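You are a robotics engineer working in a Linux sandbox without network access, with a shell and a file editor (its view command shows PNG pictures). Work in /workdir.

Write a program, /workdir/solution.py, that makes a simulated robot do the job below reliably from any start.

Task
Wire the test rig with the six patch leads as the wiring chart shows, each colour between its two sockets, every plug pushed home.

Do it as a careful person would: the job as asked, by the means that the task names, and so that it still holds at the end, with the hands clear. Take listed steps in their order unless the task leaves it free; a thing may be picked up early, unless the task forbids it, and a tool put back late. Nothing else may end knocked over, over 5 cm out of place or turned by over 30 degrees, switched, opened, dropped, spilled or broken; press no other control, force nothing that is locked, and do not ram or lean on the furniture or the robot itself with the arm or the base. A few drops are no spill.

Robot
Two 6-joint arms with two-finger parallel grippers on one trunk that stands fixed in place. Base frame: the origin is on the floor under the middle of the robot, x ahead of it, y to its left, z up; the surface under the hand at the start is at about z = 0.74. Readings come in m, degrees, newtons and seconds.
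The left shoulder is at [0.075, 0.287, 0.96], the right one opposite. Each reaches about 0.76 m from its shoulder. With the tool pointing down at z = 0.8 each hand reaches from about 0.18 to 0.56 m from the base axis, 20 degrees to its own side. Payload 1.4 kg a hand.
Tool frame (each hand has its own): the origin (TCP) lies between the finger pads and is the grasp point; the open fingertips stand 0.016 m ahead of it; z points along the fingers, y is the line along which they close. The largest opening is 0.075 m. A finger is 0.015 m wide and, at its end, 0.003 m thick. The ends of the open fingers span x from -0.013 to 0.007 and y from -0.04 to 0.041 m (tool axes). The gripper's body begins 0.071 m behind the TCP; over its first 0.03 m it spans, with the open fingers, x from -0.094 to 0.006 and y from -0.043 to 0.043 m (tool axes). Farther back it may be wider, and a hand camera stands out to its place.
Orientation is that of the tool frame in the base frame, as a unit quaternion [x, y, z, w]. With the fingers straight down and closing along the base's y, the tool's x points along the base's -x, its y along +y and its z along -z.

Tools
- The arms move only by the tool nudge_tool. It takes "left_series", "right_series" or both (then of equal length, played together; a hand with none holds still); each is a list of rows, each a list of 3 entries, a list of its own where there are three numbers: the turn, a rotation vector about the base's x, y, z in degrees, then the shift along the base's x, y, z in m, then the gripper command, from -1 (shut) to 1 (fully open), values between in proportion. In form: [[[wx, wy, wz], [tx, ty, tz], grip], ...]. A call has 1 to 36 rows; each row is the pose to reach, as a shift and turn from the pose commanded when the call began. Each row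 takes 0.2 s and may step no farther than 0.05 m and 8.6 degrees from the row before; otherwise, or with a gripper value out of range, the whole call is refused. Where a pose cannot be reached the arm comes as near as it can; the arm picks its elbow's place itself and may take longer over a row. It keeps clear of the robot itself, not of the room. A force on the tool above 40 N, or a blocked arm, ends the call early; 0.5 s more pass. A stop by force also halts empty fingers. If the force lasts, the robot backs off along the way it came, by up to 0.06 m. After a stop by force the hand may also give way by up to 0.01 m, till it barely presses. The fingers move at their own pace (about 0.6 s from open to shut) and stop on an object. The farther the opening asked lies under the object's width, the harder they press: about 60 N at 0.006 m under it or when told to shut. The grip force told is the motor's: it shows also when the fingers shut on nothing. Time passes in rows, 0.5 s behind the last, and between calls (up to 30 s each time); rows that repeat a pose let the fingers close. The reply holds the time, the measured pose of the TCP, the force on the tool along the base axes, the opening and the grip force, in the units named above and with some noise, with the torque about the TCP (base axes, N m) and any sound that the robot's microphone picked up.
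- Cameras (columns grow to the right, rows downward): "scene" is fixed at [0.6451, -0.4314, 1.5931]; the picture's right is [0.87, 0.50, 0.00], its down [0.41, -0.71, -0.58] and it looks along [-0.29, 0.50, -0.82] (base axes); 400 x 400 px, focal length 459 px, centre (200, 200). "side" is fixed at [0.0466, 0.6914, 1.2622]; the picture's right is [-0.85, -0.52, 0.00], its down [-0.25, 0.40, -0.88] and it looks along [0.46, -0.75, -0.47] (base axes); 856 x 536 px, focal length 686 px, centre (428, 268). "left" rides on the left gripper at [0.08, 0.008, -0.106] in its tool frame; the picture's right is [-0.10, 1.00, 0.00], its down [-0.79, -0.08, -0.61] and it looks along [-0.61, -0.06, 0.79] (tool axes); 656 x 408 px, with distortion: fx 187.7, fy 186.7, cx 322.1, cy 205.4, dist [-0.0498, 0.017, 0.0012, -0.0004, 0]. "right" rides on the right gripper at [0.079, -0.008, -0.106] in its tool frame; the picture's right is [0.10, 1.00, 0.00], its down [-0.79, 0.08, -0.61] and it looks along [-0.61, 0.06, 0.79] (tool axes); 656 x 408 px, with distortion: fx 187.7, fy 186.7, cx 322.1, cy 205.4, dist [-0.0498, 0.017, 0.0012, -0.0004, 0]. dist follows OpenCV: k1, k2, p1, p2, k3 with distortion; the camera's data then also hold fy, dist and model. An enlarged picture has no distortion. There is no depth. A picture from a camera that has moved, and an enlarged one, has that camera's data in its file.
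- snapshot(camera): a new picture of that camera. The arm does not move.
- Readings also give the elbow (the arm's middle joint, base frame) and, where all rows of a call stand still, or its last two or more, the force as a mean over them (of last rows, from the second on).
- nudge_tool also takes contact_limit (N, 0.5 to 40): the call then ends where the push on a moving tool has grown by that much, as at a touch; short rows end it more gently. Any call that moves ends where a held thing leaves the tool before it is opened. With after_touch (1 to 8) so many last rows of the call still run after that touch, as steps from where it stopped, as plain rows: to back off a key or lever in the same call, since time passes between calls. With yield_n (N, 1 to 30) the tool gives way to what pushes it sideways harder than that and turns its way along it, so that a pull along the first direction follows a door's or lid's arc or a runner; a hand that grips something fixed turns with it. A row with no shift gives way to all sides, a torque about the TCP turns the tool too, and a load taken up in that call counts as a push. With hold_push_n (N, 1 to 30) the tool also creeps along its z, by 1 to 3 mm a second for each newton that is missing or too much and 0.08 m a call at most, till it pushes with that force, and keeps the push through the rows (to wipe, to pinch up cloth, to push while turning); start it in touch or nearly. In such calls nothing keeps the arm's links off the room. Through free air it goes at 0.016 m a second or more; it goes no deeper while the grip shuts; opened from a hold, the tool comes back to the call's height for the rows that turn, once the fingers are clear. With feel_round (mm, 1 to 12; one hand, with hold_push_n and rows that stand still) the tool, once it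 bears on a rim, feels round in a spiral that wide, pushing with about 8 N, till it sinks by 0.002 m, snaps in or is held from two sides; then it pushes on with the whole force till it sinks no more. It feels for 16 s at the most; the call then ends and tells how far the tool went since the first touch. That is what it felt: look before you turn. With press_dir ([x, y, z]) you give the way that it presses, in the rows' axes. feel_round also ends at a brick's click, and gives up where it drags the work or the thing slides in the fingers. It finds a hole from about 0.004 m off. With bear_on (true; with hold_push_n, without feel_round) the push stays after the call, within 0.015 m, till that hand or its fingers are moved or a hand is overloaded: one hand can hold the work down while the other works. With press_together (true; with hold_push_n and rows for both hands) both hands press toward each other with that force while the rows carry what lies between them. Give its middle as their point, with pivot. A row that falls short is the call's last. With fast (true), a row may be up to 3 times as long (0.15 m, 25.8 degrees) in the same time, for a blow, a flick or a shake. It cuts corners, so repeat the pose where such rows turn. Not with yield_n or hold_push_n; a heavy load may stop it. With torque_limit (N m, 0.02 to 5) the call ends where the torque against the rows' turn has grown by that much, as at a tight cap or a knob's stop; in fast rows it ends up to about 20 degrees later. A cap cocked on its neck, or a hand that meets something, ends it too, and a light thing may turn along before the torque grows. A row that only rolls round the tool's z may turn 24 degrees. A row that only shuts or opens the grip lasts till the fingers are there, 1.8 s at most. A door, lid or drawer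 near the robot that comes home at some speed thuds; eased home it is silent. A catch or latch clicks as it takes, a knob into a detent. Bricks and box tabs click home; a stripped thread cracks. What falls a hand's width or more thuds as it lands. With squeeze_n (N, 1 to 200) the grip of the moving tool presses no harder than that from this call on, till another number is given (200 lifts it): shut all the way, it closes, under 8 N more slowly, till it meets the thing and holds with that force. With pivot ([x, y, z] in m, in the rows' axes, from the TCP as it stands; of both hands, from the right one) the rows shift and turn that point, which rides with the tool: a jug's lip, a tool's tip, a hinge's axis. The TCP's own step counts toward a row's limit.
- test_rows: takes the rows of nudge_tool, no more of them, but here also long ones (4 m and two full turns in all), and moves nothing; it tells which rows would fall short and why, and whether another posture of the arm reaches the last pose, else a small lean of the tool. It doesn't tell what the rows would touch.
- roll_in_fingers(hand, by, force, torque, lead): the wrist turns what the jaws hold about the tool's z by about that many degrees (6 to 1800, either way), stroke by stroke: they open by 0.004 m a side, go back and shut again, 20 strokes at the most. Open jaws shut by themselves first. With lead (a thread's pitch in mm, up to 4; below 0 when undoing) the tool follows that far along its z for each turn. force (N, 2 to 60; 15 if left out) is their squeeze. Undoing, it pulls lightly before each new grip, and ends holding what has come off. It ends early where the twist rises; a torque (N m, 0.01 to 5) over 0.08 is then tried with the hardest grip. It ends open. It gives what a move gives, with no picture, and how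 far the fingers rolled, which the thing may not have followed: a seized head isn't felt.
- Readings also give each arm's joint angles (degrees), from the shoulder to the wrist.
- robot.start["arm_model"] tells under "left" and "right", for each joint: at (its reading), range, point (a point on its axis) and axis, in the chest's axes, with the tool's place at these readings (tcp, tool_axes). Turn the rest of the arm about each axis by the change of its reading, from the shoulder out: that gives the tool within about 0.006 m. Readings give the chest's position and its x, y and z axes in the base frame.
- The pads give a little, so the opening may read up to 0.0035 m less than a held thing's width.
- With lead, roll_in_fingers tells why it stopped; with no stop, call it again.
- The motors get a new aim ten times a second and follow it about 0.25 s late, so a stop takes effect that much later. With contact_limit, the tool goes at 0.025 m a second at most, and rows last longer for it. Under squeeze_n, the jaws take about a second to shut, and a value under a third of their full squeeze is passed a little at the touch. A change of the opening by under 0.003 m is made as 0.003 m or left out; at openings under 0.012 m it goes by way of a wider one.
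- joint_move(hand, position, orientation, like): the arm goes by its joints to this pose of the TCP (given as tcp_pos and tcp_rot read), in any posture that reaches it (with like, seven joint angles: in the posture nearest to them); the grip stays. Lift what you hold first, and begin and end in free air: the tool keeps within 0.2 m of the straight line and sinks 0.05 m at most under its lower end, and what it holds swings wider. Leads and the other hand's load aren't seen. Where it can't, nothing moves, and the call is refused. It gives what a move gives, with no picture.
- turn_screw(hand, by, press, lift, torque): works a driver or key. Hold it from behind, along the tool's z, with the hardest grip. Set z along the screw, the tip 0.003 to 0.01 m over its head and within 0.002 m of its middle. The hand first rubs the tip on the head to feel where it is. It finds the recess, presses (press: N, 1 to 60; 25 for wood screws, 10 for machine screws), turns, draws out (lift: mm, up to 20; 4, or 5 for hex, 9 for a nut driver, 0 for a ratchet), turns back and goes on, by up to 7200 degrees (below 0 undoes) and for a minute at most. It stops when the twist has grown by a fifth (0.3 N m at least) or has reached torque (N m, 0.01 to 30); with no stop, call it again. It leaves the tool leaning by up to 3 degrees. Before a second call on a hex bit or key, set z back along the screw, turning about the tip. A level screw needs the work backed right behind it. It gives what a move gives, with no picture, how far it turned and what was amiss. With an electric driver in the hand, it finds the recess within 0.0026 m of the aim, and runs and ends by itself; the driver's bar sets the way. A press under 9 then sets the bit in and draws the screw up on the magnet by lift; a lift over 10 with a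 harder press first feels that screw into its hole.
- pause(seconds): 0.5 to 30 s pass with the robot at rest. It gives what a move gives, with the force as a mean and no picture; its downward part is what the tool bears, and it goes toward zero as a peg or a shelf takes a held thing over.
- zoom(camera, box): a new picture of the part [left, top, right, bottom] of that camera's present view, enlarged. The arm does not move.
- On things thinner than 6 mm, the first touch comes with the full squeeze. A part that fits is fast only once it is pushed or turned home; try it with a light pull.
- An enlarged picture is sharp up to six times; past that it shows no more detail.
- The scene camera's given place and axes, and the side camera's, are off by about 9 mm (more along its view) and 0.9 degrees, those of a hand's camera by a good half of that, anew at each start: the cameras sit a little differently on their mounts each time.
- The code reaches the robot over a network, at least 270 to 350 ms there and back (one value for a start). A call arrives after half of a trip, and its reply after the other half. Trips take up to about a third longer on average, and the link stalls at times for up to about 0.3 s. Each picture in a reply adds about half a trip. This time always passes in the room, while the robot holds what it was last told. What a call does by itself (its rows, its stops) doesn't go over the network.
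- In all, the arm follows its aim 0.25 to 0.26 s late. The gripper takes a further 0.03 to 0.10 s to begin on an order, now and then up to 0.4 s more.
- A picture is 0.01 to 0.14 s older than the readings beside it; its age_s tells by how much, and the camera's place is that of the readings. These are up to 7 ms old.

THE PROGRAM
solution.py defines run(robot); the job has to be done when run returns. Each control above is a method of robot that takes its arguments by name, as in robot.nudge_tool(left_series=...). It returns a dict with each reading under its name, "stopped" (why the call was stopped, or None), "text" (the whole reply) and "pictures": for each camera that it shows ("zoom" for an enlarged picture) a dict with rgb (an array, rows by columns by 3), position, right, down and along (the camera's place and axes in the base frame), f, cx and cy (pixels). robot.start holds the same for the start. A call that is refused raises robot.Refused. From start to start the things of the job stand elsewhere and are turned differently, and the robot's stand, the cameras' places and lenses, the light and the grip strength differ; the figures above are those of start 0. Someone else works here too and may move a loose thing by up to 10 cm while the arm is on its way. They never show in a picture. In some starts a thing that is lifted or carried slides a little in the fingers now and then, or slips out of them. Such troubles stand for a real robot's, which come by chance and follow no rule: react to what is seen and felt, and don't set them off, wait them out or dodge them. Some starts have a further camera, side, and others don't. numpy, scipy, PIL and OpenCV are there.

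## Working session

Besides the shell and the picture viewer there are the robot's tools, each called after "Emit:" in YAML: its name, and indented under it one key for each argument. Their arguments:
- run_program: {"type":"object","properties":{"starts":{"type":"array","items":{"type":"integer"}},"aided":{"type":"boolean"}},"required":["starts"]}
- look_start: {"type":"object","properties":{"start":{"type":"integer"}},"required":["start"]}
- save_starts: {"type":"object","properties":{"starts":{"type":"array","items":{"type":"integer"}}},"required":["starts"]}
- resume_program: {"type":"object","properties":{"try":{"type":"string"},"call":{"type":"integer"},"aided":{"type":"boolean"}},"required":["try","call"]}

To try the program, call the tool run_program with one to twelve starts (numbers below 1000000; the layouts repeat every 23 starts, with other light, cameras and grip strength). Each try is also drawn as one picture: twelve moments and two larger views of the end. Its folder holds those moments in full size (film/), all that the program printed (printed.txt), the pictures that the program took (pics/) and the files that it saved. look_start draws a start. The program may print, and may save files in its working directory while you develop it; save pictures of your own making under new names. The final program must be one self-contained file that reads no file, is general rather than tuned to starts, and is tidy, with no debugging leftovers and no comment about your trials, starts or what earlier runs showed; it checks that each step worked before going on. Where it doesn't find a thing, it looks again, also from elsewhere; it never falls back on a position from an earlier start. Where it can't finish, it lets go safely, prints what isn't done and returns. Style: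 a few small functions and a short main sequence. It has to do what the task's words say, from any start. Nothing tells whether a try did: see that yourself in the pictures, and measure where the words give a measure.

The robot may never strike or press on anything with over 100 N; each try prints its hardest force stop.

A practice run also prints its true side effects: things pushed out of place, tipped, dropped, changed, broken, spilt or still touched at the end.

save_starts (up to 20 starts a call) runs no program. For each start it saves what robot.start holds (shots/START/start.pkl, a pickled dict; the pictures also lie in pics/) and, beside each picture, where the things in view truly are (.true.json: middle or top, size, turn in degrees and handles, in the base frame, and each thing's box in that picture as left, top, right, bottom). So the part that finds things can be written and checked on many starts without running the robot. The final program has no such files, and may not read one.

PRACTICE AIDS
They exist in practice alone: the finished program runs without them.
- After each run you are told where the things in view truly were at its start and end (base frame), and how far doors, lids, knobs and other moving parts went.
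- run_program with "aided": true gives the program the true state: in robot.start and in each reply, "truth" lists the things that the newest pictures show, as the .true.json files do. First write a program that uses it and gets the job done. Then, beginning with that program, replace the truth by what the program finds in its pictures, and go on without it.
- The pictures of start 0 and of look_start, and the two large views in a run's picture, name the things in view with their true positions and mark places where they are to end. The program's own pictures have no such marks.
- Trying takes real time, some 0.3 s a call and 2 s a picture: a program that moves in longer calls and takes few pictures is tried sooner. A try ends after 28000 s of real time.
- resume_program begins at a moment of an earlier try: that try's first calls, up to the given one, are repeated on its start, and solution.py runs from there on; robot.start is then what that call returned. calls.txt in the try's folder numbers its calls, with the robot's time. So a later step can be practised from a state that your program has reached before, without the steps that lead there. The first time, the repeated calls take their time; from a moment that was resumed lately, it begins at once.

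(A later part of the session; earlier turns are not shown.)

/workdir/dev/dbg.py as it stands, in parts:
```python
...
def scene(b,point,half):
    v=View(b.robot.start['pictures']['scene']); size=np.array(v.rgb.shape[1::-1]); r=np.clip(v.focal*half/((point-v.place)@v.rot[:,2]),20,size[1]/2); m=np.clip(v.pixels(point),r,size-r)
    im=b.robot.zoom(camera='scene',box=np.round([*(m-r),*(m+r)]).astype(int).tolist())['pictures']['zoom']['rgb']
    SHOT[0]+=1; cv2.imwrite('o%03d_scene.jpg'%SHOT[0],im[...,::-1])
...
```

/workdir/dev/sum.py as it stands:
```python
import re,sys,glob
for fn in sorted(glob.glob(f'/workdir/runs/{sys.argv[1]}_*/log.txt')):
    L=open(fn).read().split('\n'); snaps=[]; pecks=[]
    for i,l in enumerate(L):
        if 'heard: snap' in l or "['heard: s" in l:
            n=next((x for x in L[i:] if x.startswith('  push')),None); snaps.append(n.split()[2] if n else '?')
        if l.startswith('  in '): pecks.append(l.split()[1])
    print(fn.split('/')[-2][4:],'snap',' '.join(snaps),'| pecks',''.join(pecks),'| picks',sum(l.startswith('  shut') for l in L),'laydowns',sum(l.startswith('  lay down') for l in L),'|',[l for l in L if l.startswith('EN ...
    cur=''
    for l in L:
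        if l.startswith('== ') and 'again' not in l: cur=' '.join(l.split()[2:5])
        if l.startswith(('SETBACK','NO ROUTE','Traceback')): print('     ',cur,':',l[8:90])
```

Emit:
run_program:
  starts: [2307,2321,2306,2322,2309,2315,2316,2319,2304,2317,2313,2302]

```text
start 2307: the program ran to its end; ended at 1996 s after 973 calls; force stops 0; side effects: none; picture: runs/034_start2307/film.png
truly, at the start (base frame, m): red patch lead middle [0.376, -0.383, 0.742]; red plug middle [0.483, -0.408, 0.746], turned 85.0 degrees; red plug middle [0.486, -0.374, 0.746], turned 85.0 degrees; orange patch lead middle [0.414, 0.135, 0.742]; orange plug middle [0.522, 0.161, 0.746], turned 113.0 degrees; orange plug middle [0.509, 0.193, 0.746], turned 113.0 degrees; black patch lead middle [0.409, -0.147, 0.742]; black plug middle [0.401, -0.037, 0.746], turned -167.0 degrees; black plug middle [0.368, -0.045, 0.746], turned -167.0 degrees; yellow patch lead middle [0.314, -0.134, 0.742]; yellow plug middle [0.325, -0.244, 0.746], turned 15.0 degrees; yellow plug middle [0.358, -0.235, 0.746], turned 15.0 degrees; white patch lead middle [0.305, 0.071, 0.742]; white plug middle [0.407, 0.028, 0.746], turned 76.0 degrees; white plug middle [0.415, 0.061, 0.746], turned 76.0 degrees; blue patch lead middle [0.373, -0.299, 0.742]
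truly, at the end (base frame, m): red patch lead middle [0.551, 0.033, 0.794]; red plug middle [0.562, 0.018, 0.783], turned -92.0 degrees; red plug middle [0.498, 0.018, 0.783], turned 120.0 degrees; orange patch lead middle [0.541, -0.018, 0.809]; orange plug middle [0.498, -0.082, 0.783], turned -57.0 degrees; orange plug middle [0.498, -0.018, 0.783], turned 143.0 degrees; black patch lead middle [0.577, -0.073, 0.802]; black plug middle [0.562, -0.018, 0.783], turned -83.0 degrees; black plug middle [0.498, -0.121, 0.783], turned -57.0 degrees; yellow patch lead middle [0.573, -0.136, 0.79]; yellow plug middle [0.562, -0.104, 0.783], turned -106.0 degrees; yellow plug middle [0.498, -0.16, 0.783], turned -49.0 degrees; white patch lead middle [0.525, -0.18, 0.804]; white plug middle [0.498, -0.238, 0.783], turned 113.0 degrees; white plug middle [0.562, -0.19, 0.783], turned -47.0 degrees; blue patch lead middle [0.523, -0.187, 0.812]
white lead: the plug does not snap home
red lead: no loose plug lies within reach
All twelve plugs are home.

start 2321: the program ran to its end; ended at 1720 s after 819 calls; force stops 0; side effects: none; picture: runs/034_start2321/film.png
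truly, at the start (base frame, m): red patch lead middle [0.33, -0.292, 0.742]; red plug middle [0.437, -0.317, 0.746], turned 86.0 degrees; red plug middle [0.44, -0.283, 0.746], turned 86.0 degrees; orange patch lead middle [0.454, 0.248, 0.742]; orange plug middle [0.561, 0.219, 0.746], turned 86.0 degrees; orange plug middle [0.564, 0.253, 0.746], turned 86.0 degrees; black patch lead middle [0.35, -0.026, 0.742]; black plug middle [0.368, 0.083, 0.746], turned 180.0 degrees; black plug middle [0.334, 0.083, 0.746], turned 180.0 degrees; yellow patch lead middle [0.297, -0.031, 0.742]; yellow plug middle [0.268, -0.138, 0.746], turned -6.0 degrees; yellow plug middle [0.302, -0.141, 0.746], turned -6.0 degrees; white patch lead middle [0.369, 0.151, 0.742]; white plug middle [0.473, 0.188, 0.746], turned 119.0 degrees; white plug middle [0.457, 0.218, 0.746], turned 119.0 degrees; blue patch lead middle [0.302, -0.181, 0.742]
truly, at the end (base frame, m): red patch lead middle [0.522, 0.146, 0.81]; red plug middle [0.512, 0.118, 0.783], turned 103.0 degrees; red plug middle [0.448, 0.118, 0.783], turned -77.0 degrees; orange patch lead middle [0.462, 0.062, 0.8]; orange plug middle [0.448, 0.018, 0.783], turned 84.0 degrees; orange plug middle [0.448, 0.082, 0.783], turned 38.0 degrees; black patch lead middle [0.454, -0.006, 0.818]; black plug middle [0.448, -0.021, 0.783], turned -97.0 degrees; black plug middle [0.512, 0.082, 0.783], turned -45.0 degrees; yellow patch lead middle [0.524, -0.034, 0.792]; yellow plug middle [0.512, -0.004, 0.783], turned -81.0 degrees; yellow plug middle [0.448, -0.06, 0.783], turned -37.0 degrees; white patch lead middle [0.435, -0.085, 0.798]; white plug middle [0.448, -0.138, 0.783], turned -42.0 degrees; white plug middle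 [0.512, -0.09, 0.783], turned 179.0 degrees; blue patch lead middle [0.469, -0.088, 0.83]
white lead: the plug does not snap home
All twelve plugs are home.

start 2306: the program ran to its end; ended at 1450 s after 712 calls; force stops 1, the hardest at 47 N; side effects: none; picture: runs/034_start2306/film.png
truly, at the start (base frame, m): red patch lead middle [0.376, -0.204, 0.743]; red plug middle [0.473, -0.254, 0.746], turned 67.0 degrees; red plug middle [0.482, -0.232, 0.746], turned 71.0 degrees; orange patch lead middle [0.441, 0.321, 0.742]; orange plug middle [0.551, 0.309, 0.746], turned 93.0 degrees; orange plug middle [0.549, 0.343, 0.746], turned 93.0 degrees; black patch lead middle [0.419, -0.068, 0.742]; black plug middle [0.419, 0.043, 0.746], turned -171.0 degrees; black plug middle [0.385, 0.038, 0.746], turned -171.0 degrees; yellow patch lead middle [0.367, 0.046, 0.742]; yellow plug middle [0.311, -0.045, 0.746], turned -33.0 degrees; yellow plug middle [0.339, -0.063, 0.746], turned -33.0 degrees; white patch lead middle [0.401, 0.206, 0.742]; white plug middle [0.509, 0.232, 0.746], turned 112.0 degrees; white plug middle [0.496, 0.263, 0.746], turned 112.0 degrees; blue patch lead middle [0.444, -0.172, 0.742]
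truly, at the end (base frame, m): red patch lead middle [0.579, 0.164, 0.8]; red plug middle [0.498, 0.168, 0.783], turned -27.0 degrees; red plug middle [0.562, 0.168, 0.783], turned -79.0 degrees; orange patch lead middle [0.466, 0.099, 0.822]; orange plug middle [0.498, 0.068, 0.783], turned 91.0 degrees; orange plug middle [0.498, 0.132, 0.783], turned -46.0 degrees; black patch lead middle [0.56, 0.086, 0.8]; black plug middle [0.562, 0.132, 0.783], turned 144.0 degrees; black plug middle [0.498, 0.029, 0.783], turned -91.0 degrees; yellow patch lead middle [0.574, 0.01, 0.795]; yellow plug middle [0.498, -0.01, 0.783], turned -101.0 degrees; yellow plug middle [0.562, 0.046, 0.783], turned -46.0 degrees; white patch lead middle [0.542, -0.04, 0.811]; white plug middle [0.562, -0.04, 0.783], turned -146.0 degrees; white plug middle [0.498, -0.088, 0.783], turned 68.0 degrees; blue patch lead middle [0.567, -0.033, 0.812]
blue lead: no loose plug lies within reach
All twelve plugs are home.

start 2322: the program ran to its end; ended at 1318 s after 656 calls; force stops 1, the hardest at 40 N; side effects: none; picture: runs/034_start2322/film.png
truly, at the start (base frame, m): red patch lead middle [0.237, -0.174, 0.742]; red plug middle [0.338, -0.219, 0.746], turned 75.0 degrees; red plug middle [0.347, -0.186, 0.746], turned 75.0 degrees; orange patch lead middle [0.251, 0.224, 0.743]; orange plug middle [0.356, 0.188, 0.746], turned 79.0 degrees; orange plug middle [0.361, 0.224, 0.746], turned 81.0 degrees; black patch lead middle [0.342, -0.113, 0.743]; black plug middle [0.348, -0.019, 0.746], turned 163.0 degrees; black plug middle [0.316, -0.009, 0.746], turned 163.0 degrees; yellow patch lead middle [0.309, -0.038, 0.742]; yellow plug middle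 [0.246, -0.129, 0.746], turned -26.0 degrees; yellow plug middle [0.277, -0.144, 0.746], turned -26.0 degrees; white patch lead middle [0.385, 0.209, 0.742]; white plug middle [0.478, 0.15, 0.746], turned 67.0 degrees; white plug middle [0.492, 0.181, 0.746], turned 67.0 degrees; blue patch lead middle [0.358, -0.316, 0.742]
truly, at the end (base frame, m): red patch lead middle [0.465, 0.047, 0.803]; red plug middle [0.512, 0.068, 0.783], turned -122.0 degrees; red plug middle [0.448, 0.068, 0.783], turned 105.0 degrees; orange patch lead middle [0.477, 0.01, 0.819]; orange plug middle [0.448, -0.032, 0.783], turned 84.0 degrees; orange plug middle [0.448, 0.032, 0.783], turned 84.0 degrees; black patch lead middle [0.516, -0.021, 0.798]; black plug middle [0.512, 0.032, 0.783], turned -36.0 degrees; black plug middle [0.448, -0.071, 0.783], turned 123.0 degrees; yellow patch lead middle [0.524, -0.083, 0.793]; yellow plug middle [0.512, -0.054, 0.783], turned -60.0 degrees; yellow plug middle [0.448, -0.11, 0.783], turned -46.0 degrees; white patch lead middle [0.529, -0.184, 0.794]; white plug middle [0.448, -0.188, 0.783], turned -57.0 degrees; white plug middle [0.512, -0.14, 0.783], turned 130.0 degrees; blue patch lead middle [0.491, -0.161, 0.816]
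All twelve plugs are home.

start 2309: the program ran to its end; ended at 1314 s after 652 calls; force stops 1, the hardest at 40 N; side effects: none; picture: runs/034_start2309/film.png
truly, at the start (base frame, m): red patch lead middle [0.451, -0.276, 0.742]; red plug middle [0.559, -0.25, 0.746], turned 113.0 degrees; red plug middle [0.546, -0.219, 0.746], turned 113.0 degrees; orange patch lead middle [0.427, 0.277, 0.742]; orange plug middle [0.536, 0.295, 0.746], turned 108.0 degrees; orange plug middle [0.526, 0.327, 0.746], turned 108.0 degrees; black patch lead middle [0.372, 0.07, 0.742]; black plug middle [0.351, 0.18, 0.746], turned -153.0 degrees; black plug middle [0.32, 0.165, 0.746], turned -153.0 degrees; yellow patch lead middle [0.336, 0.016, 0.742]; yellow plug middle [0.304, -0.082, 0.746], turned -25.0 degrees; yellow plug middle [0.335, -0.096, 0.746], turned -25.0 degrees; white patch lead middle [0.327, 0.262, 0.744]; white plug middle [0.437, 0.244, 0.746], turned 90.0 degrees; white plug middle [0.436, 0.277, 0.746], turned 89.0 degrees; blue patch lead middle [0.309, -0.181, 0.742]
truly, at the end (base frame, m): red patch lead middle [0.499, 0.128, 0.818]; red plug middle [0.512, 0.168, 0.783], turned 58.0 degrees; red plug middle [0.448, 0.168, 0.783], turned -78.0 degrees; orange patch lead middle [0.491, 0.123, 0.819]; orange plug middle [0.448, 0.132, 0.783], turned 93.0 degrees; orange plug middle [0.448, 0.068, 0.783], turned 83.0 degrees; black patch lead middle [0.467, 0.064, 0.805]; black plug middle [0.512, 0.132, 0.783], turned 94.0 degrees; black plug middle [0.448, 0.029, 0.783], turned -97.0 degrees; yellow patch lead middle [0.509, 0.014, 0.798]; yellow plug middle [0.448, -0.01, 0.783], turned 74.0 degrees;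 yellow plug middle [0.512, 0.046, 0.783], turned 38.0 degrees; white patch lead middle [0.527, -0.091, 0.815]; white plug middle [0.448, -0.088, 0.783], turned -36.0 degrees; white plug middle [0.512, -0.04, 0.783], turned 120.0 degrees; blue patch lead middle [0.468, -0.038, 0.825]
All twelve plugs are home.

start 2315: the program ran to its end; ended at 1380 s after 687 calls; force stops 0; side effects: none; picture: runs/034_start2315/film.png
truly, at the start (base frame, m): red patch lead middle [0.412, -0.252, 0.742]; red plug middle [0.522, -0.244, 0.746], turned 103.0 degrees; red plug middle [0.514, -0.211, 0.746], turned 103.0 degrees; orange patch lead middle [0.388, 0.3, 0.742]; orange plug middle [0.497, 0.282, 0.746], turned 89.0 degrees; orange plug middle [0.498, 0.316, 0.746], turned 89.0 degrees; black patch lead middle [0.258, -0.027, 0.742]; black plug middle [0.309, 0.067, 0.746], turned 151.0 degrees; black plug middle [0.279, 0.083, 0.746], turned 151.0 degrees; yellow patch lead middle [0.206, 0.009, 0.742]; yellow plug middle [0.185, -0.1, 0.746], turned -2.0 degrees; yellow plug middle [0.219, -0.101, 0.746], turned -2.0 degrees; white patch lead middle [0.302, 0.256, 0.742]; white plug middle [0.412, 0.241, 0.746], turned 91.0 degrees; white plug middle [0.411, 0.27, 0.746], turned 89.0 degrees; blue patch lead middle [0.255, -0.182, 0.742]
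truly, at the end (base frame, m): red patch lead middle [0.455, 0.216, 0.828]; red plug middle [0.462, 0.168, 0.783], turned 145.0 degrees; red plug middle [0.398, 0.168, 0.783], turned -77.0 degrees; orange patch lead middle [0.441, 0.129, 0.812]; orange plug middle [0.398, 0.068, 0.783], turned 84.0 degrees; orange plug middle [0.398, 0.132, 0.783], turned 3.0 degrees; black patch lead middle [0.476, 0.063, 0.815]; black plug middle [0.398, 0.029, 0.783], turned -96.0 degrees; black plug middle [0.462, 0.132, 0.783], turned -42.0 degrees; yellow patch lead middle [0.478, 0.008, 0.808]; yellow plug middle [0.462, 0.046, 0.783], turned -70.0 degrees; yellow plug middle [0.398, -0.01, 0.783], turned -30.0 degrees; white patch lead middle [0.449, -0.1, 0.811]; white plug middle [0.398, -0.088, 0.783], turned 62.0 degrees; white plug middle [0.462, -0.04, 0.783], turned -46.0 degrees; blue patch lead middle [0.436, -0.026, 0.819]
white lead: no loose plug lies within reach
blue lead: the fingers missed the plug
All twelve plugs are home.

start 2316: the program ran to its end; ended at 1376 s after 687 calls; force stops 2, the hardest at 40 N; side effects: none; picture: runs/034_start2316/film.png
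truly, at the start (base frame, m): red patch lead middle [0.479, -0.187, 0.742]; red plug middle [0.586, -0.212, 0.746], turned 86.0 degrees; red plug middle [0.589, -0.178, 0.746], turned 86.0 degrees; orange patch lead middle [0.318, 0.425, 0.742]; orange plug middle [0.4, 0.349, 0.746], turned 56.0 degrees; orange plug middle [0.419, 0.378, 0.746], turned 56.0 degrees; black patch lead middle [0.418, 0.129, 0.744]; black plug middle [0.416, 0.239, 0.746], turned -166.0 degrees; black plug middle [0.383, 0.231, 0.746], turned -166.0 degrees; yellow patch lead middle [0.378, 0.053, 0.742]; yellow plug middle [0.3, -0.026, 0.746], turned -36.0 degrees; yellow plug middle [0.328, -0.046, 0.746], turned -36.0 degrees; white patch lead middle [0.422, 0.334, 0.742]; white plug middle [0.521, 0.317, 0.746], turned 70.0 degrees; white plug middle [0.532, 0.349, 0.746], turned 70.0 degrees; blue patch lead middle [0.286, -0.107, 0.742]
truly, at the end (base frame, m): red patch lead middle [0.569, 0.184, 0.818]; red plug middle [0.562, 0.218, 0.783], turned 102.0 degrees; red plug middle [0.498, 0.218, 0.783], turned -77.0 degrees; orange patch lead middle [0.549, 0.143, 0.853]; orange plug middle [0.498, 0.118, 0.783], turned 94.0 degrees; orange plug middle [0.498, 0.182, 0.783], turned 59.0 degrees; black patch lead middle [0.534, 0.118, 0.815]; black plug middle [0.562, 0.182, 0.783], turned 103.0 degrees; black plug middle [0.498, 0.079, 0.783], turned -88.0 degrees; yellow patch lead middle [0.574, 0.062, 0.799]; yellow plug middle [0.498, 0.04, 0.783], turned -97.0 degrees; yellow plug middle [0.562, 0.096, 0.783], turned -42.0 degrees; white patch lead middle [0.574, -0.036, 0.81]; white plug middle [0.562, 0.01, 0.783], turned 124.0 degrees; white plug middle [0.498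, -0.038, 0.783], turned 75.0 degrees; blue patch lead middle [0.563, 0.027, 0.848]
All twelve plugs are home.

start 2319: the program ran to its end; ended at 1332 s after 655 calls; force stops 0; side effects: none; picture: runs/034_start2319/film.png
truly, at the start (base frame, m): red patch lead middle [0.4, -0.299, 0.742]; red plug middle [0.51, -0.307, 0.746], turned 95.0 degrees; red plug middle [0.508, -0.273, 0.746], turned 95.0 degrees; orange patch lead middle [0.282, 0.283, 0.743]; orange plug middle [0.387, 0.247, 0.746], turned 79.0 degrees; orange plug middle [0.393, 0.28, 0.746], turned 80.0 degrees; black patch lead middle [0.317, -0.077, 0.743]; black plug middle [0.321, 0.034, 0.746], turned -173.0 degrees; black plug middle [0.287, 0.029, 0.746], turned -172.0 degrees; yellow patch lead middle [0.274, -0.016, 0.742]; yellow plug middle [0.222, -0.113, 0.746], turned -20.0 degrees; yellow plug middle [0.254, -0.124, 0.746], turned -20.0 degrees; white patch lead middle [0.36, 0.245, 0.742]; white plug middle [0.46, 0.197, 0.746], turned 73.0 degrees; white plug middle [0.469, 0.23, 0.746], turned 73.0 degrees; blue patch lead middle [0.319, -0.251, 0.742]
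truly, at the end (base frame, m): red patch lead middle [0.467, 0.137, 0.795]; red plug middle [0.398, 0.118, 0.783], turned -78.0 degrees; red plug middle [0.462, 0.118, 0.783], turned -34.0 degrees; orange patch lead middle [0.454, 0.046, 0.83]; orange plug middle [0.398, 0.082, 0.783], turned 83.0 degrees; orange plug middle [0.398, 0.018, 0.783], turned -99.0 degrees; black patch lead middle [0.47, 0.016, 0.813]; black plug middle [0.462, 0.082, 0.783], turned 127.0 degrees; black plug middle [0.398, -0.021, 0.783], turned -99.0 degrees; yellow patch lead middle [0.475, -0.037, 0.803]; yellow plug middle [0.398, -0.06, 0.783], turned -39.0 degrees; yellow plug middle [0.462, -0.004, 0.783], turned 142.0 degrees; white patch lead middle [0.47, -0.148, 0.817]; white plug middle [0.398, -0.138, 0.783], turned -48.0 degrees; white plug middle [0.462, -0.09, 0.783], turned 142.0 degrees; blue patch lead middle [0.42, -0.114, 0.812]
All twelve plugs are home.

start 2304: the program ran to its end; ended at 1867 s after 929 calls; force stops 0; side effects: none; picture: runs/034_start2304/film.png
truly, at the start (base frame, m): red patch lead middle [0.434, -0.288, 0.742]; red plug middle [0.538, -0.25, 0.746], turned 119.0 degrees; red plug middle [0.522, -0.221, 0.746], turned 119.0 degrees; orange patch lead middle [0.346, 0.328, 0.742]; orange plug middle [0.452, 0.295, 0.746], turned 81.0 degrees; orange plug middle [0.457, 0.329, 0.746], turned 81.0 degrees; black patch lead middle [0.42, -0.034, 0.742]; black plug middle [0.412, 0.076, 0.746], turned -165.0 degrees; black plug middle [0.379, 0.068, 0.746], turned -165.0 degrees; yellow patch lead middle [0.288, 0.141, 0.744]; yellow plug middle [0.29, 0.03, 0.746], turned 10.0 degrees; yellow plug middle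 [0.323, 0.036, 0.746], turned 10.0 degrees; white patch lead middle [0.289, 0.17, 0.743]; white plug middle [0.394, 0.135, 0.746], turned 81.0 degrees; white plug middle [0.4, 0.169, 0.746], turned 81.0 degrees; blue patch lead middle [0.317, -0.192, 0.742]
truly, at the end (base frame, m): red patch lead middle [0.57, 0.132, 0.82]; red plug middle [0.562, 0.168, 0.783], turned 58.0 degrees; red plug middle [0.498, 0.168, 0.783], turned -78.0 degrees; orange patch lead middle [0.5, 0.129, 0.803]; orange plug middle [0.498, 0.132, 0.783], turned -132.0 degrees; orange plug middle [0.498, 0.068, 0.783], turned 83.0 degrees; black patch lead middle [0.56, 0.088, 0.798]; black plug middle [0.562, 0.132, 0.783], turned 138.0 degrees; black plug middle [0.498, 0.029, 0.783], turned -97.0 degrees; yellow patch lead middle [0.526, -0.012, 0.806]; yellow plug middle [0.562, 0.046, 0.783], turned -142.0 degrees; yellow plug middle [0.498, -0.01, 0.783], turned 85.0 degrees; white patch lead middle [0.527, -0.044, 0.794]; white plug middle [0.562, -0.04, 0.783], turned -175.0 degrees; white plug middle [0.498, -0.088, 0.783], turned 133.0 degrees; blue patch lead middle [0.57, -0.041, 0.807]
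white lead: the pin did not find the socket
All twelve plugs are home.

start 2317: the program ran to its end; ended at 1363 s after 691 calls; force stops 1, the hardest at 40 N; side effects: none; picture: runs/034_start2317/film.png
truly, at the start (base frame, m): red patch lead middle [0.425, -0.299, 0.742]; red plug middle [0.535, -0.298, 0.746], turned 100.0 degrees; red plug middle [0.53, -0.264, 0.746], turned 100.0 degrees; orange patch lead middle [0.325, 0.216, 0.742]; orange plug middle [0.435, 0.226, 0.746], turned 104.0 degrees; orange plug middle [0.427, 0.259, 0.746], turned 104.0 degrees; black patch lead middle [0.416, -0.099, 0.742]; black plug middle [0.398, 0.011, 0.746], turned -160.0 degrees; black plug middle [0.366, -0.001, 0.746], turned -160.0 degrees; yellow patch lead middle [0.338, -0.034, 0.742]; yellow plug middle [0.307, -0.138, 0.746], turned -14.0 degrees; yellow plug middle [0.34, -0.146, 0.746], turned -14.0 degrees; white patch lead middle [0.424, 0.24, 0.747]; white plug middle [0.52, 0.187, 0.746], turned 70.0 degrees; white plug middle [0.531, 0.219, 0.746], turned 70.0 degrees; blue patch lead middle [0.353, -0.239, 0.742]
truly, at the end (base frame, m): red patch lead middle [0.575, 0.104, 0.799]; red plug middle [0.498, 0.118, 0.783], turned -30.0 degrees; red plug middle [0.562, 0.118, 0.783], turned -11.0 degrees; orange patch lead middle [0.546, 0.035, 0.854]; orange plug middle [0.498, 0.018, 0.783], turned 83.0 degrees; orange plug middle [0.498, 0.082, 0.783], turned 47.0 degrees; black patch lead middle [0.517, 0.013, 0.808]; black plug middle [0.562, 0.082, 0.783], turned 135.0 degrees; black plug middle [0.498, -0.021, 0.783], turned -99.0 degrees; yellow patch lead middle [0.548, -0.002, 0.795]; yellow plug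 middle [0.498, -0.06, 0.783], turned -59.0 degrees; yellow plug middle [0.562, -0.004, 0.783], turned -2.0 degrees; white patch lead middle [0.521, -0.076, 0.81]; white plug middle [0.498, -0.138, 0.783], turned -45.0 degrees; white plug middle [0.562, -0.09, 0.783], turned 89.0 degrees; blue patch lead middle [0.572, -0.083, 0.829]
yellow lead: the helping hand missed the plug
yellow lead: the fingers missed the plug
All twelve plugs are home.

start 2313: the program ran to its end; ended at 1314 s after 653 calls; force stops 0; side effects: mb fuse1 tipped; picture: runs/034_start2313/film.png
truly, at the start (base frame, m): red patch lead middle [0.397, -0.309, 0.742]; red plug middle [0.498, -0.355, 0.746], turned 74.0 degrees; red plug middle [0.507, -0.322, 0.746], turned 74.0 degrees; orange patch lead middle [0.44, 0.262, 0.742]; orange plug middle [0.539, 0.212, 0.746], turned 72.0 degrees; orange plug middle [0.55, 0.244, 0.746], turned 72.0 degrees; black patch lead middle [0.346, -0.094, 0.742]; black plug middle [0.372, 0.013, 0.746], turned 175.0 degrees; black plug middle [0.339, 0.016, 0.746], turned 175.0 degrees; yellow patch lead middle [0.256, -0.048, 0.742]; yellow plug middle [0.262, -0.159, 0.746], turned 12.0 degrees; yellow plug middle [0.295, -0.152, 0.746], turned 12.0 degrees; white patch lead middle [0.362, 0.202, 0.742]; white plug middle [0.468, 0.167, 0.746], turned 81.0 degrees; white plug middle [0.473, 0.201, 0.746], turned 81.0 degrees; blue patch lead middle [0.245, -0.191, 0.742]
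truly, at the end (base frame, m): red patch lead middle [0.525, 0.06, 0.799]; red plug middle [0.512, 0.068, 0.783], turned 94.0 degrees; red plug middle [0.448, 0.068, 0.783], turned -91.0 degrees; orange patch lead middle [0.486, 0.025, 0.814]; orange plug middle [0.448, -0.032, 0.783], turned 90.0 degrees; orange plug middle [0.448, 0.032, 0.783], turned 34.0 degrees; black patch lead middle [0.464, -0.035, 0.808]; black plug middle [0.512, 0.032, 0.783], turned 78.0 degrees; black plug middle [0.448, -0.071, 0.783], turned -92.0 degrees; yellow patch lead middle [0.498, -0.038, 0.794]; yellow plug middle [0.512, -0.054, 0.783], turned -84.0 degrees; yellow plug middle [0.448, -0.11, 0.783], turned -40.0 degrees; white patch lead middle [0.52, -0.18, 0.794]; white plug middle [0.448, -0.188, 0.783], turned -50.0 degrees; white plug middle [0.512, -0.14, 0.783], turned 131.0 degrees; blue patch lead middle [0.492, -0.186, 0.806]
All twelve plugs are home.

start 2302: the program ran to its end; ended at 1352 s after 671 calls; force stops 1, the hardest at 41 N; side effects: none; picture: runs/034_start2302/film.png
truly, at the start (base frame, m): red patch lead middle [0.381, -0.293, 0.742]; red plug middle [0.489, -0.318, 0.746], turned 86.0 degrees; red plug middle [0.491, -0.284, 0.746], turned 86.0 degrees; orange patch lead middle [0.465, 0.255, 0.742]; orange plug middle [0.574, 0.236, 0.746], turned 89.0 degrees; orange plug middle [0.574, 0.27, 0.746], turned 89.0 degrees; black patch lead middle [0.348, -0.122, 0.742]; black plug middle [0.349, -0.033, 0.746], turned 167.0 degrees; black plug middle [0.315, -0.025, 0.746], turned 167.0 degrees; yellow patch lead middle [0.25, -0.02, 0.742]; yellow plug middle [0.272, -0.129, 0.746], turned 20.0 degrees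; yellow plug middle [0.303, -0.117, 0.746], turned 20.0 degrees; white patch lead middle [0.279, 0.151, 0.742]; white plug middle [0.389, 0.164, 0.746], turned 106.0 degrees; white plug middle [0.38, 0.197, 0.746], turned 106.0 degrees; blue patch lead middle [0.358, -0.206, 0.742]
truly, at the end (base frame, m): red patch lead middle [0.515, 0.152, 0.81]; red plug middle [0.512, 0.118, 0.783], turned 102.0 degrees; red plug middle [0.448, 0.118, 0.783], turned -79.0 degrees; orange patch lead middle [0.465, 0.096, 0.815]; orange plug middle [0.448, 0.018, 0.783], turned 83.0 degrees; orange plug middle [0.448, 0.082, 0.783], turned 37.0 degrees; black patch lead middle [0.52, 0.007, 0.807]; black plug middle [0.448, -0.021, 0.783], turned -98.0 degrees; black plug middle [0.512, 0.082, 0.783], turned -44.0 degrees; yellow patch lead middle [0.53, -0.049, 0.805]; yellow plug middle [0.512, -0.004, 0.783], turned -69.0 degrees; yellow plug middle [0.448, -0.06, 0.783], turned -38.0 degrees; white patch lead middle [0.466, -0.084, 0.804]; white plug middle [0.448, -0.138, 0.783], turned 131.0 degrees; white plug middle [0.512, -0.09, 0.783], turned -3.0 degrees; blue patch lead middle [0.5, -0.129, 0.804]
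orange lead: the fingers missed the plug
All twelve plugs are home.
```

```bash
cd /workdir; for i in 1 2 3 4; do cp dev/p$i.py dev_old/p${i}_g.py; done; python3 dev/sum.py 034; for d in runs/034_*; do echo $d $(grep "== again" $d/log.txt | cut -d' ' -f4- | tr '\n' ','); done
```

```text
start2302 snap 22 11 22 22 22 22 22 22 22 22 22 22 | pecks 000000000000 | picks 16 laydowns 3 | ['END None'] stops 1 reach 0
      orange 5 V : 971.5 the fingers missed the plug
start2304 snap 22 22 22 27 27 30 30 22 22 27 22 22 22 22 22 | pecks 0000000400040000 | picks 14 laydowns 2 | ['END None'] stops 2 reach 0
      white speaker left : 1074.5 the pin did not find the socket
start2306 snap 27 22 30 33 30 30 22 30 11 22 22 27 30 | pecks 0010001000000 | picks 13 laydowns 1 | ['END None'] stops 9 reach 0
      blue speaker right : 906.3 no loose plug lies within reach
start2307 snap 22 22 22 22 22 22 33 27 22 22 22 22 11 11 27 22 | pecks 00000000000000110000 | picks 15 laydowns 3 | ['END None'] stops 1 reach 0
      white speaker left : 1010.2 the plug does not snap home
      red supply + : 1766.6 no loose plug lies within reach
start2309 snap 22 22 22 22 22 22 22 22 22 22 22 22 | pecks 030001000000 | picks 14 laydowns 2 | ['END None'] stops 1 reach 0
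start2313 snap 22 30 22 22 22 22 22 22 11 22 22 22 | pecks 010000001001 | picks 14 laydowns 2 | ['END None'] stops 0 reach 0
start2315 snap 22 22 22 22 22 22 22 22 22 22 22 22 22 | pecks 0000000000000 | picks 14 laydowns 1 | ['END None'] stops 1 reach 0
      white speaker left : 633.6 no loose plug lies within reach
      blue speaker right : 912.4 the fingers missed the plug
start2316 snap 22 22 22 22 22 22 22 22 22 22 22 22 22 | pecks 0153010000002 | picks 13 laydowns 1 | ['END None'] stops 2 reach 0
start2317 snap 22 22 22 22 22 11 22 22 22 22 22 22 | pecks 000000001000 | picks 16 laydowns 3 | ['END None'] stops 1 reach 0
      yellow video right : 191.6 the helping hand missed the plug
      yellow video right : 239.8 the fingers missed the plug
start2319 snap 22 22 22 22 22 22 22 22 22 22 22 22 | pecks 011000000000 | picks 15 laydowns 3 | ['END None'] stops 0 reach 0
start2321 snap 22 22 22 22 22 22 22 22 22 22 22 22 | pecks 0000000000000000 | picks 16 laydowns 4 | ['END None'] stops 0 reach 0
      white speaker left : 1046.6 the plug does not snap home
start2322 snap 22 22 22 22 22 22 22 30 22 22 22 22 22 | pecks 0000000000100 | picks 13 laydowns 1 | ['END None'] stops 1 reach 0
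runs/034_start2302
runs/034_start2304 speaker left,speaker left,speaker left,speaker left,
runs/034_start2306 right anew,
runs/034_start2307 speaker left,speaker left,speaker left,right,right,ammeter in anew,supply +,
runs/034_start2309
runs/034_start2313
runs/034_start2315 left anew,
runs/034_start2316 left,
runs/034_start2317
runs/034_start2319
runs/034_start2321 speaker left,speaker left,speaker left,
runs/034_start2322 speaker right,
```

View /workdir/runs/034_start2313/film.png

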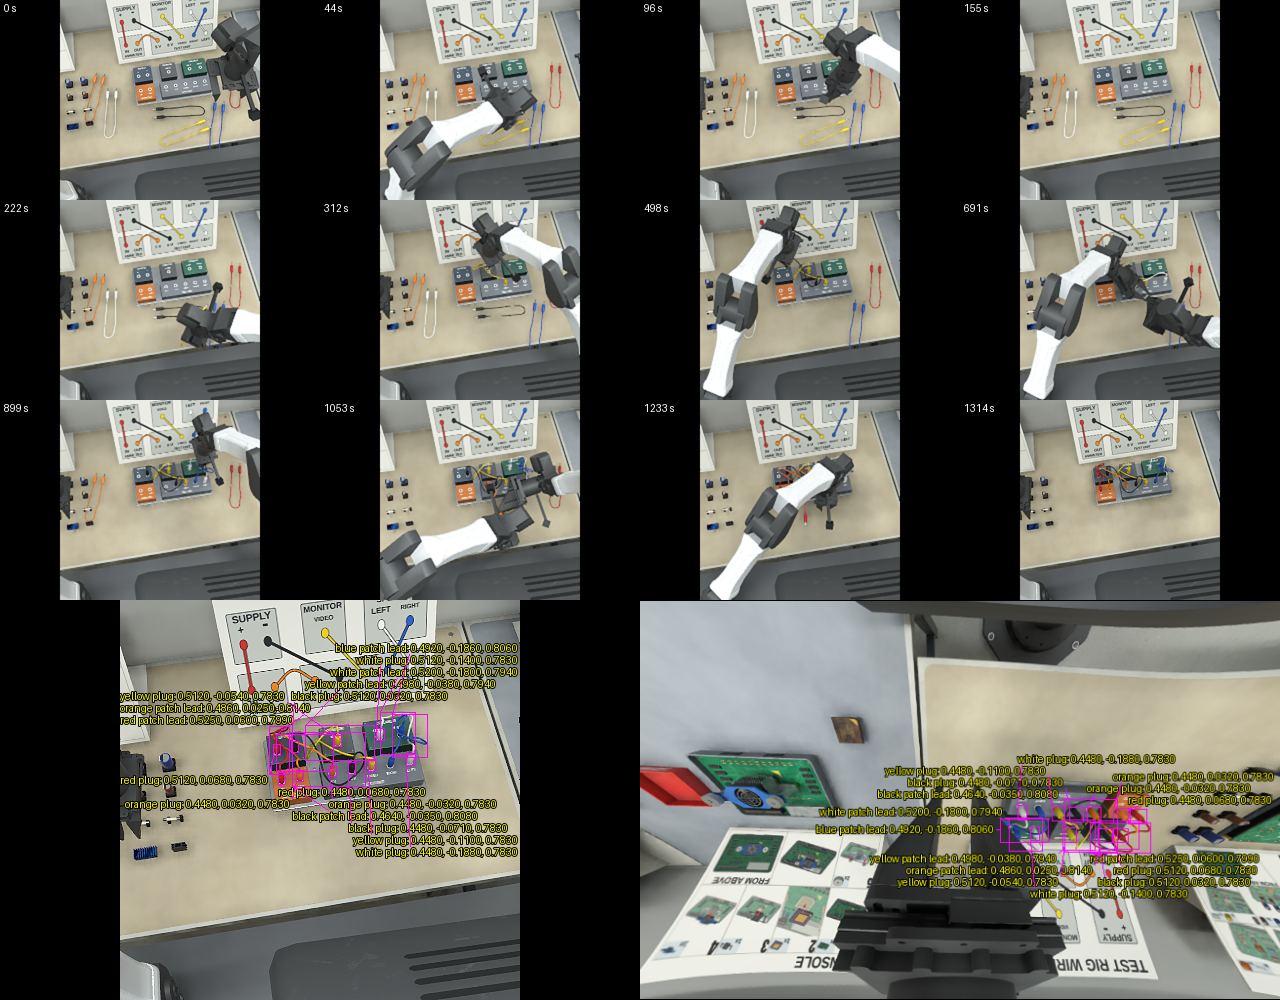

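```bash
cd /workdir; L=runs/034_start2313/log.txt; n=$(grep -n "orange 5 V" $L | cut -d: -f1); sed -n "$n,+16p" $L | cut -c1-200; ls runs/034_start2313 | grep -v "^r\|state" | tr '\n' ' ' | cut -c1-1500; ls runs/034_start2313/film; cat dev/mont.py
```

```text
== 910.3 orange 5 V left 0.0992 20 160 [0.4531, -0.0097, 0.7763]
  option 0.824 [0.535, 0.2737] [0.98, -0.17] left 0.075
  option 0.8031 [0.5245, 0.2407] [0.94, -0.34] left 0.075
  located [0.5364, 0.2373, 0.7446] [0.9659, -0.2589, 0.0018] up -0.0016 0.9614 1.0
  shut 931.2 left -60.1041 [0.0025] [0.7391, -0.432, 4.2578] 0.0104
  lay out left [0.3373, 0.0903] [0.0, 1.0] 0.0854 [0.349, 0.03, 1.1204] [-0.2794, 0.9598, -0.026] [-0.0429, 0.8751, -0.4821]
  meeting 0.1684 [0.4531, -0.0097, 0.8223] [0.34, 0.0, 0.9] [0.6998, -0.5872, -0.4067] 1
  held [-0.8021, 2.671, -0.6011] slant -59.8 -60.4 0.3891 0.6875
  vise 952.5 [0.0007] [-0.0026, -0.0, 0.0117] 0.0104
  regrip 960.1 [0.0008] [0.2125, -0.0, 0.5899] 0.0107
  lay out left [0.2873, 0.0703] [-0.9007, 0.4345] 0.1123 [0.3099, 0.0187, 1.0837] [-0.4378, 0.8138, 0.3822] [-0.6428, -0.766, -0.0]
  held [-0.3811, 1.2365, -0.6105] slant 20.0 19.9 0.438 1.0
  ring [-0.664, 0.7658, 0.0] 0.8395
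  own ring 0.4611000120639801
  rake 991.6 [26.0, 28.0, 28.0, 28.0, 28.0, 28.0, 28.0, 10.0, 28.0] [-0.6401, 0.7295, -1.4788] [6.4, -6.3, -0.8]
  held [-0.1266, 0.0072, 0.0859] slant 19.9 19.7 0.4633 1.0
  ring [-0.2931, 0.4506, 0.0] 0.8391
calls.txt film film.png log.txt o001.pkl o001_yellow.jpg o002_scene.jpg o003.pkl o003_yellow.jpg o004_scene.jpg o005_scene.jpg o006.pkl o006_yellow.jpg o008_scene.jpg o009.pkl o009_yellow.jpg o010.pkl o010_yellow.jpg o011_scene.jpg o012.pkl o012_yellow.jpg o014_scene.jpg o015.pkl o015_black.jpg o016_scene.jpg o017.pkl o017_black.jpg o018_scene.jpg o019_scene.jpg o020.pkl o020_black.jpg o022_scene.jpg o023.pkl o023_black.jpg o024.pkl o024_black.jpg o025_scene.jpg o026.pkl o026_black.jpg o028_scene.jpg o029.pkl o029_white.jpg o030_scene.jpg o031.pkl o031_white.jpg o032_scene.jpg o033.pkl o033_white.jpg o034_scene.jpg o035_scene.jpg o036.pkl o036_white.jpg o038_scene.jpg o039.pkl o039_white.jpg o040.pkl o040_white.jpg o041_scene.jpg o042.pkl o042_white.jpg o044_scene.jpg o045.pkl o045_blue.jpg o046_scene.jpg o047.pkl o047_blue.jpg o048_scene.jpg o049_scene.jpg o050.pkl o050_blue.jpg o052_scene.jpg o053.pkl o053_blue.jpg o054.pkl o054_blue.jpg o055_scene.jpg o056.pkl o056_blue.jpg o057.pkl o057_blue.jpg o060_scene.jpg o061.pkl o061_orange.jpg o062_scene.jpg o063.pkl o063_orange.jpg o064_scene.jpg o065_scene.jpg o066.pkl o066_orange.jpg o067.pkl o067_orange.jpg o069_scene.jpg o070.pkl o070_orange.jpg o071.pkl o071_orange.jpg o072_scene.jpg o073.pkl o073_orange.jpg o075_scene.jpg o076.pkl o076_red.jpg o077_scene.jpg o078.pkl o078_red.jpg o079_scene.jpg o080.pkl o080_red.jpg o081_scene.jpg o082_scene.jpg o083.pkl o083_red.jpg o085_scene.jpg o086.pkl o086_red.jpg o087.pkl o087_red.jp
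00_0s.png
01_44s.png
02_96s.png
03_155s.png
04_222s.png
05_312s.png
06_498s.png
07_691s.png
08_899s.png
09_1053s.png
10_1233s.png
11_1314s.png
import sys,cv2,numpy as np
out=sys.argv[1]; cols=int(sys.argv[2]); sc=float(sys.argv[3]); fs=sys.argv[4:]
ims=[cv2.imread(f) for f in fs]
ims=[cv2.resize(i,None,fx=sc,fy=sc,interpolation=cv2.INTER_AREA if sc<1 else cv2.INTER_CUBIC) for i in ims]
h=max(i.shape[0] for i in ims); w=max(i.shape[1] for i in ims)
rows=-(-len(ims)//cols); M=np.zeros((rows*h,cols*w,3),np.uint8)
for k,(i,f) in enumerate(zip(ims,fs)):
    i=i.copy(); cv2.putText(i,f.split('/')[-1][:-4],(4,14),0,0.45,(0,255,255),1)
    M[k//cols*h:k//cols*h+i.shape[0],k%cols*w:k%cols*w+i.shape[1]]=i
cv2.imwrite(out,M)
```

```bash
cd /workdir; python3 - <<'E'
import cv2,numpy as np
fs=['00_0s','08_899s','09_1053s','11_1314s']
ims=[cv2.resize(cv2.imread(f'runs/034_start2313/film/{f}.png')[130:300,0:150],None,fx=2.6,fy=2.6,interpolation=cv2.INTER_CUBIC) for f in fs]
cv2.imwrite('v/a.png',np.hstack(ims))
# all layouts: left part of scene
ims=[]
for k in range(23):
    import glob
    f=glob.glob(f'shots/{k}/pics/*scene.png')[0]; im=cv2.imread(f)[60:340]; cv2.putText(im,str(k),(2,14),0,0.5,(0,255,0),1); ims.append(im)
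ims.append(0*ims[0]); cv2.imwrite('v/b.png',np.vstack([np.hstack(ims[k:k+4]) for k in range(0,24,4)]))
E
```

```text
(no output)
```

View /workdir/v/a.png

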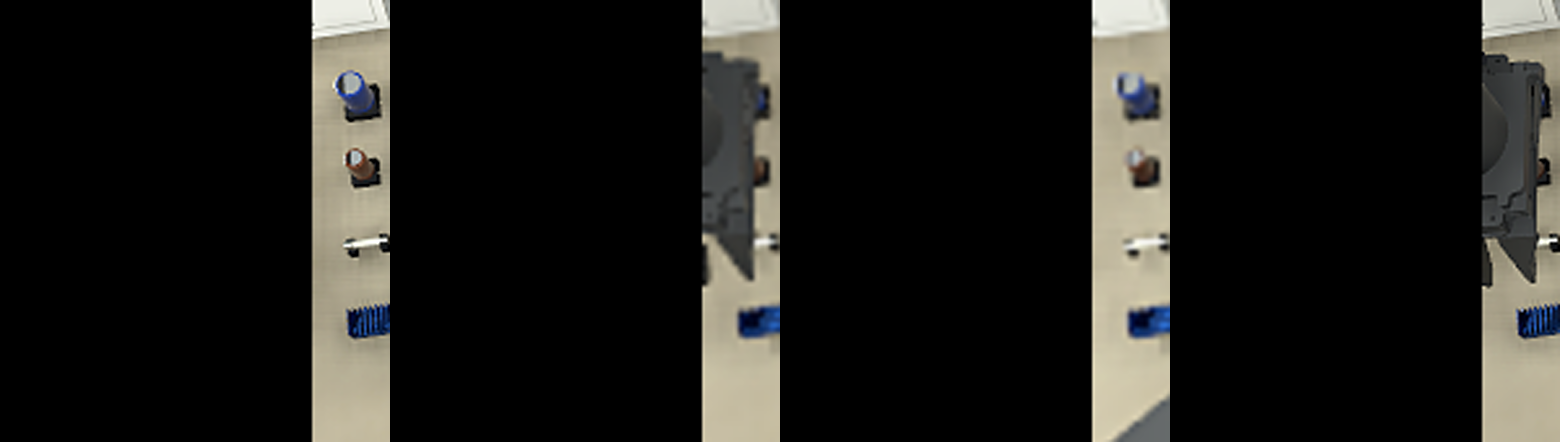

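View /workdir/v/b.png

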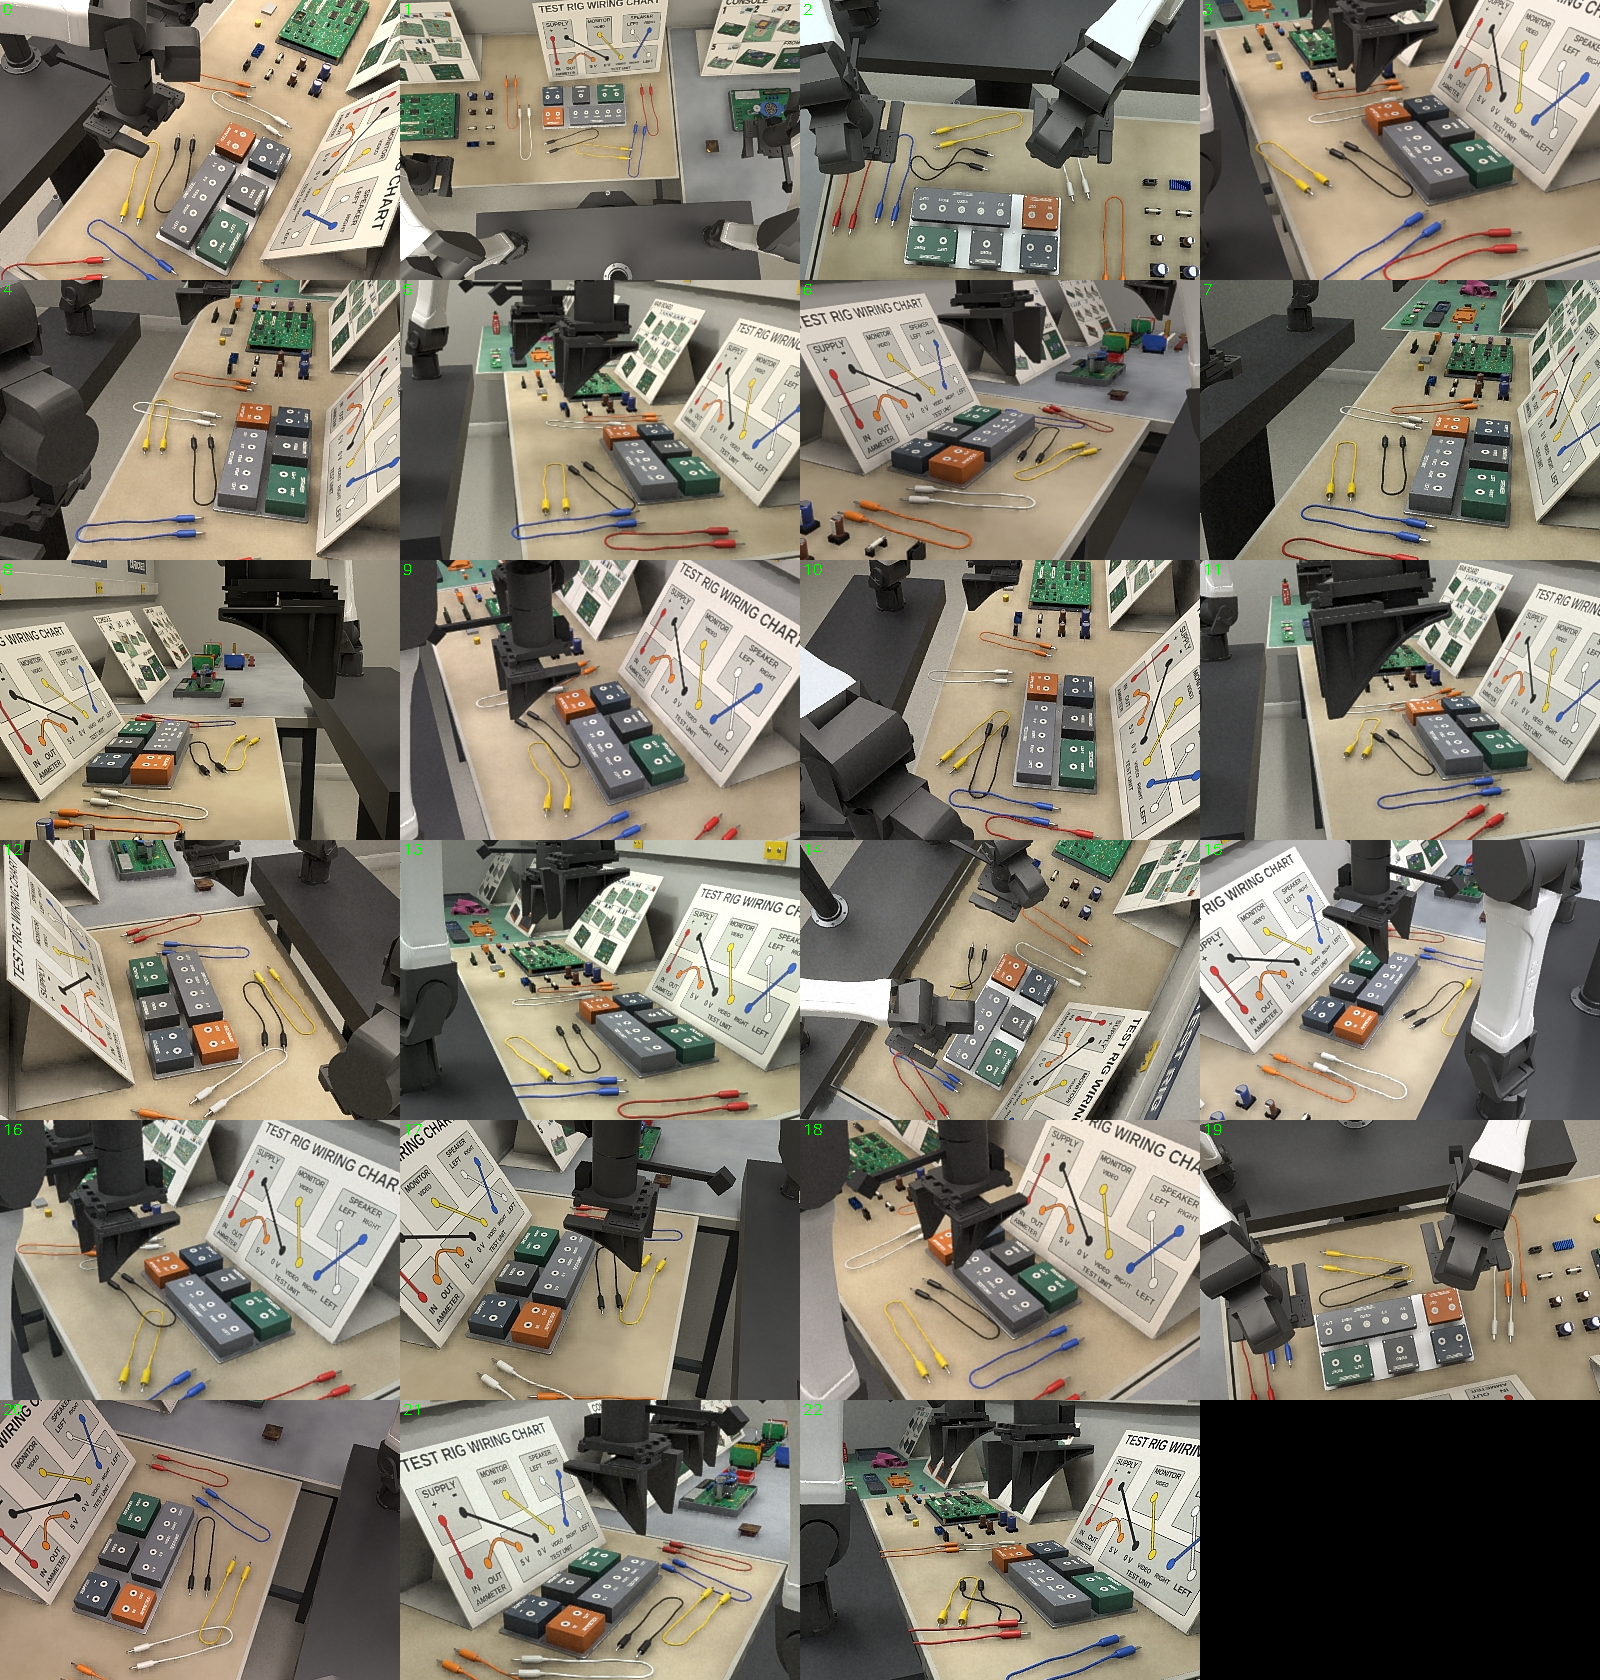

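```bash
cd /workdir; python3 - <<'E'
import cv2,numpy as np
fs=['00_0s','08_899s','09_1053s','11_1314s']
ims=[cv2.resize(cv2.imread(f'runs/034_start2313/film/{f}.png')[130:300,120:270],None,fx=2.6,fy=2.6,interpolation=cv2.INTER_CUBIC) for f in fs]
a=np.hstack(ims)
b=np.hstack([cv2.resize(cv2.imread(f'runs/034_start2313/{f}.jpg'),(520,520)) for f in ('o060_scene','o062_scene','o065_scene')])
cv2.imwrite('v/a.png',np.vstack([a,b]))
E
```

```text
(no output)
```

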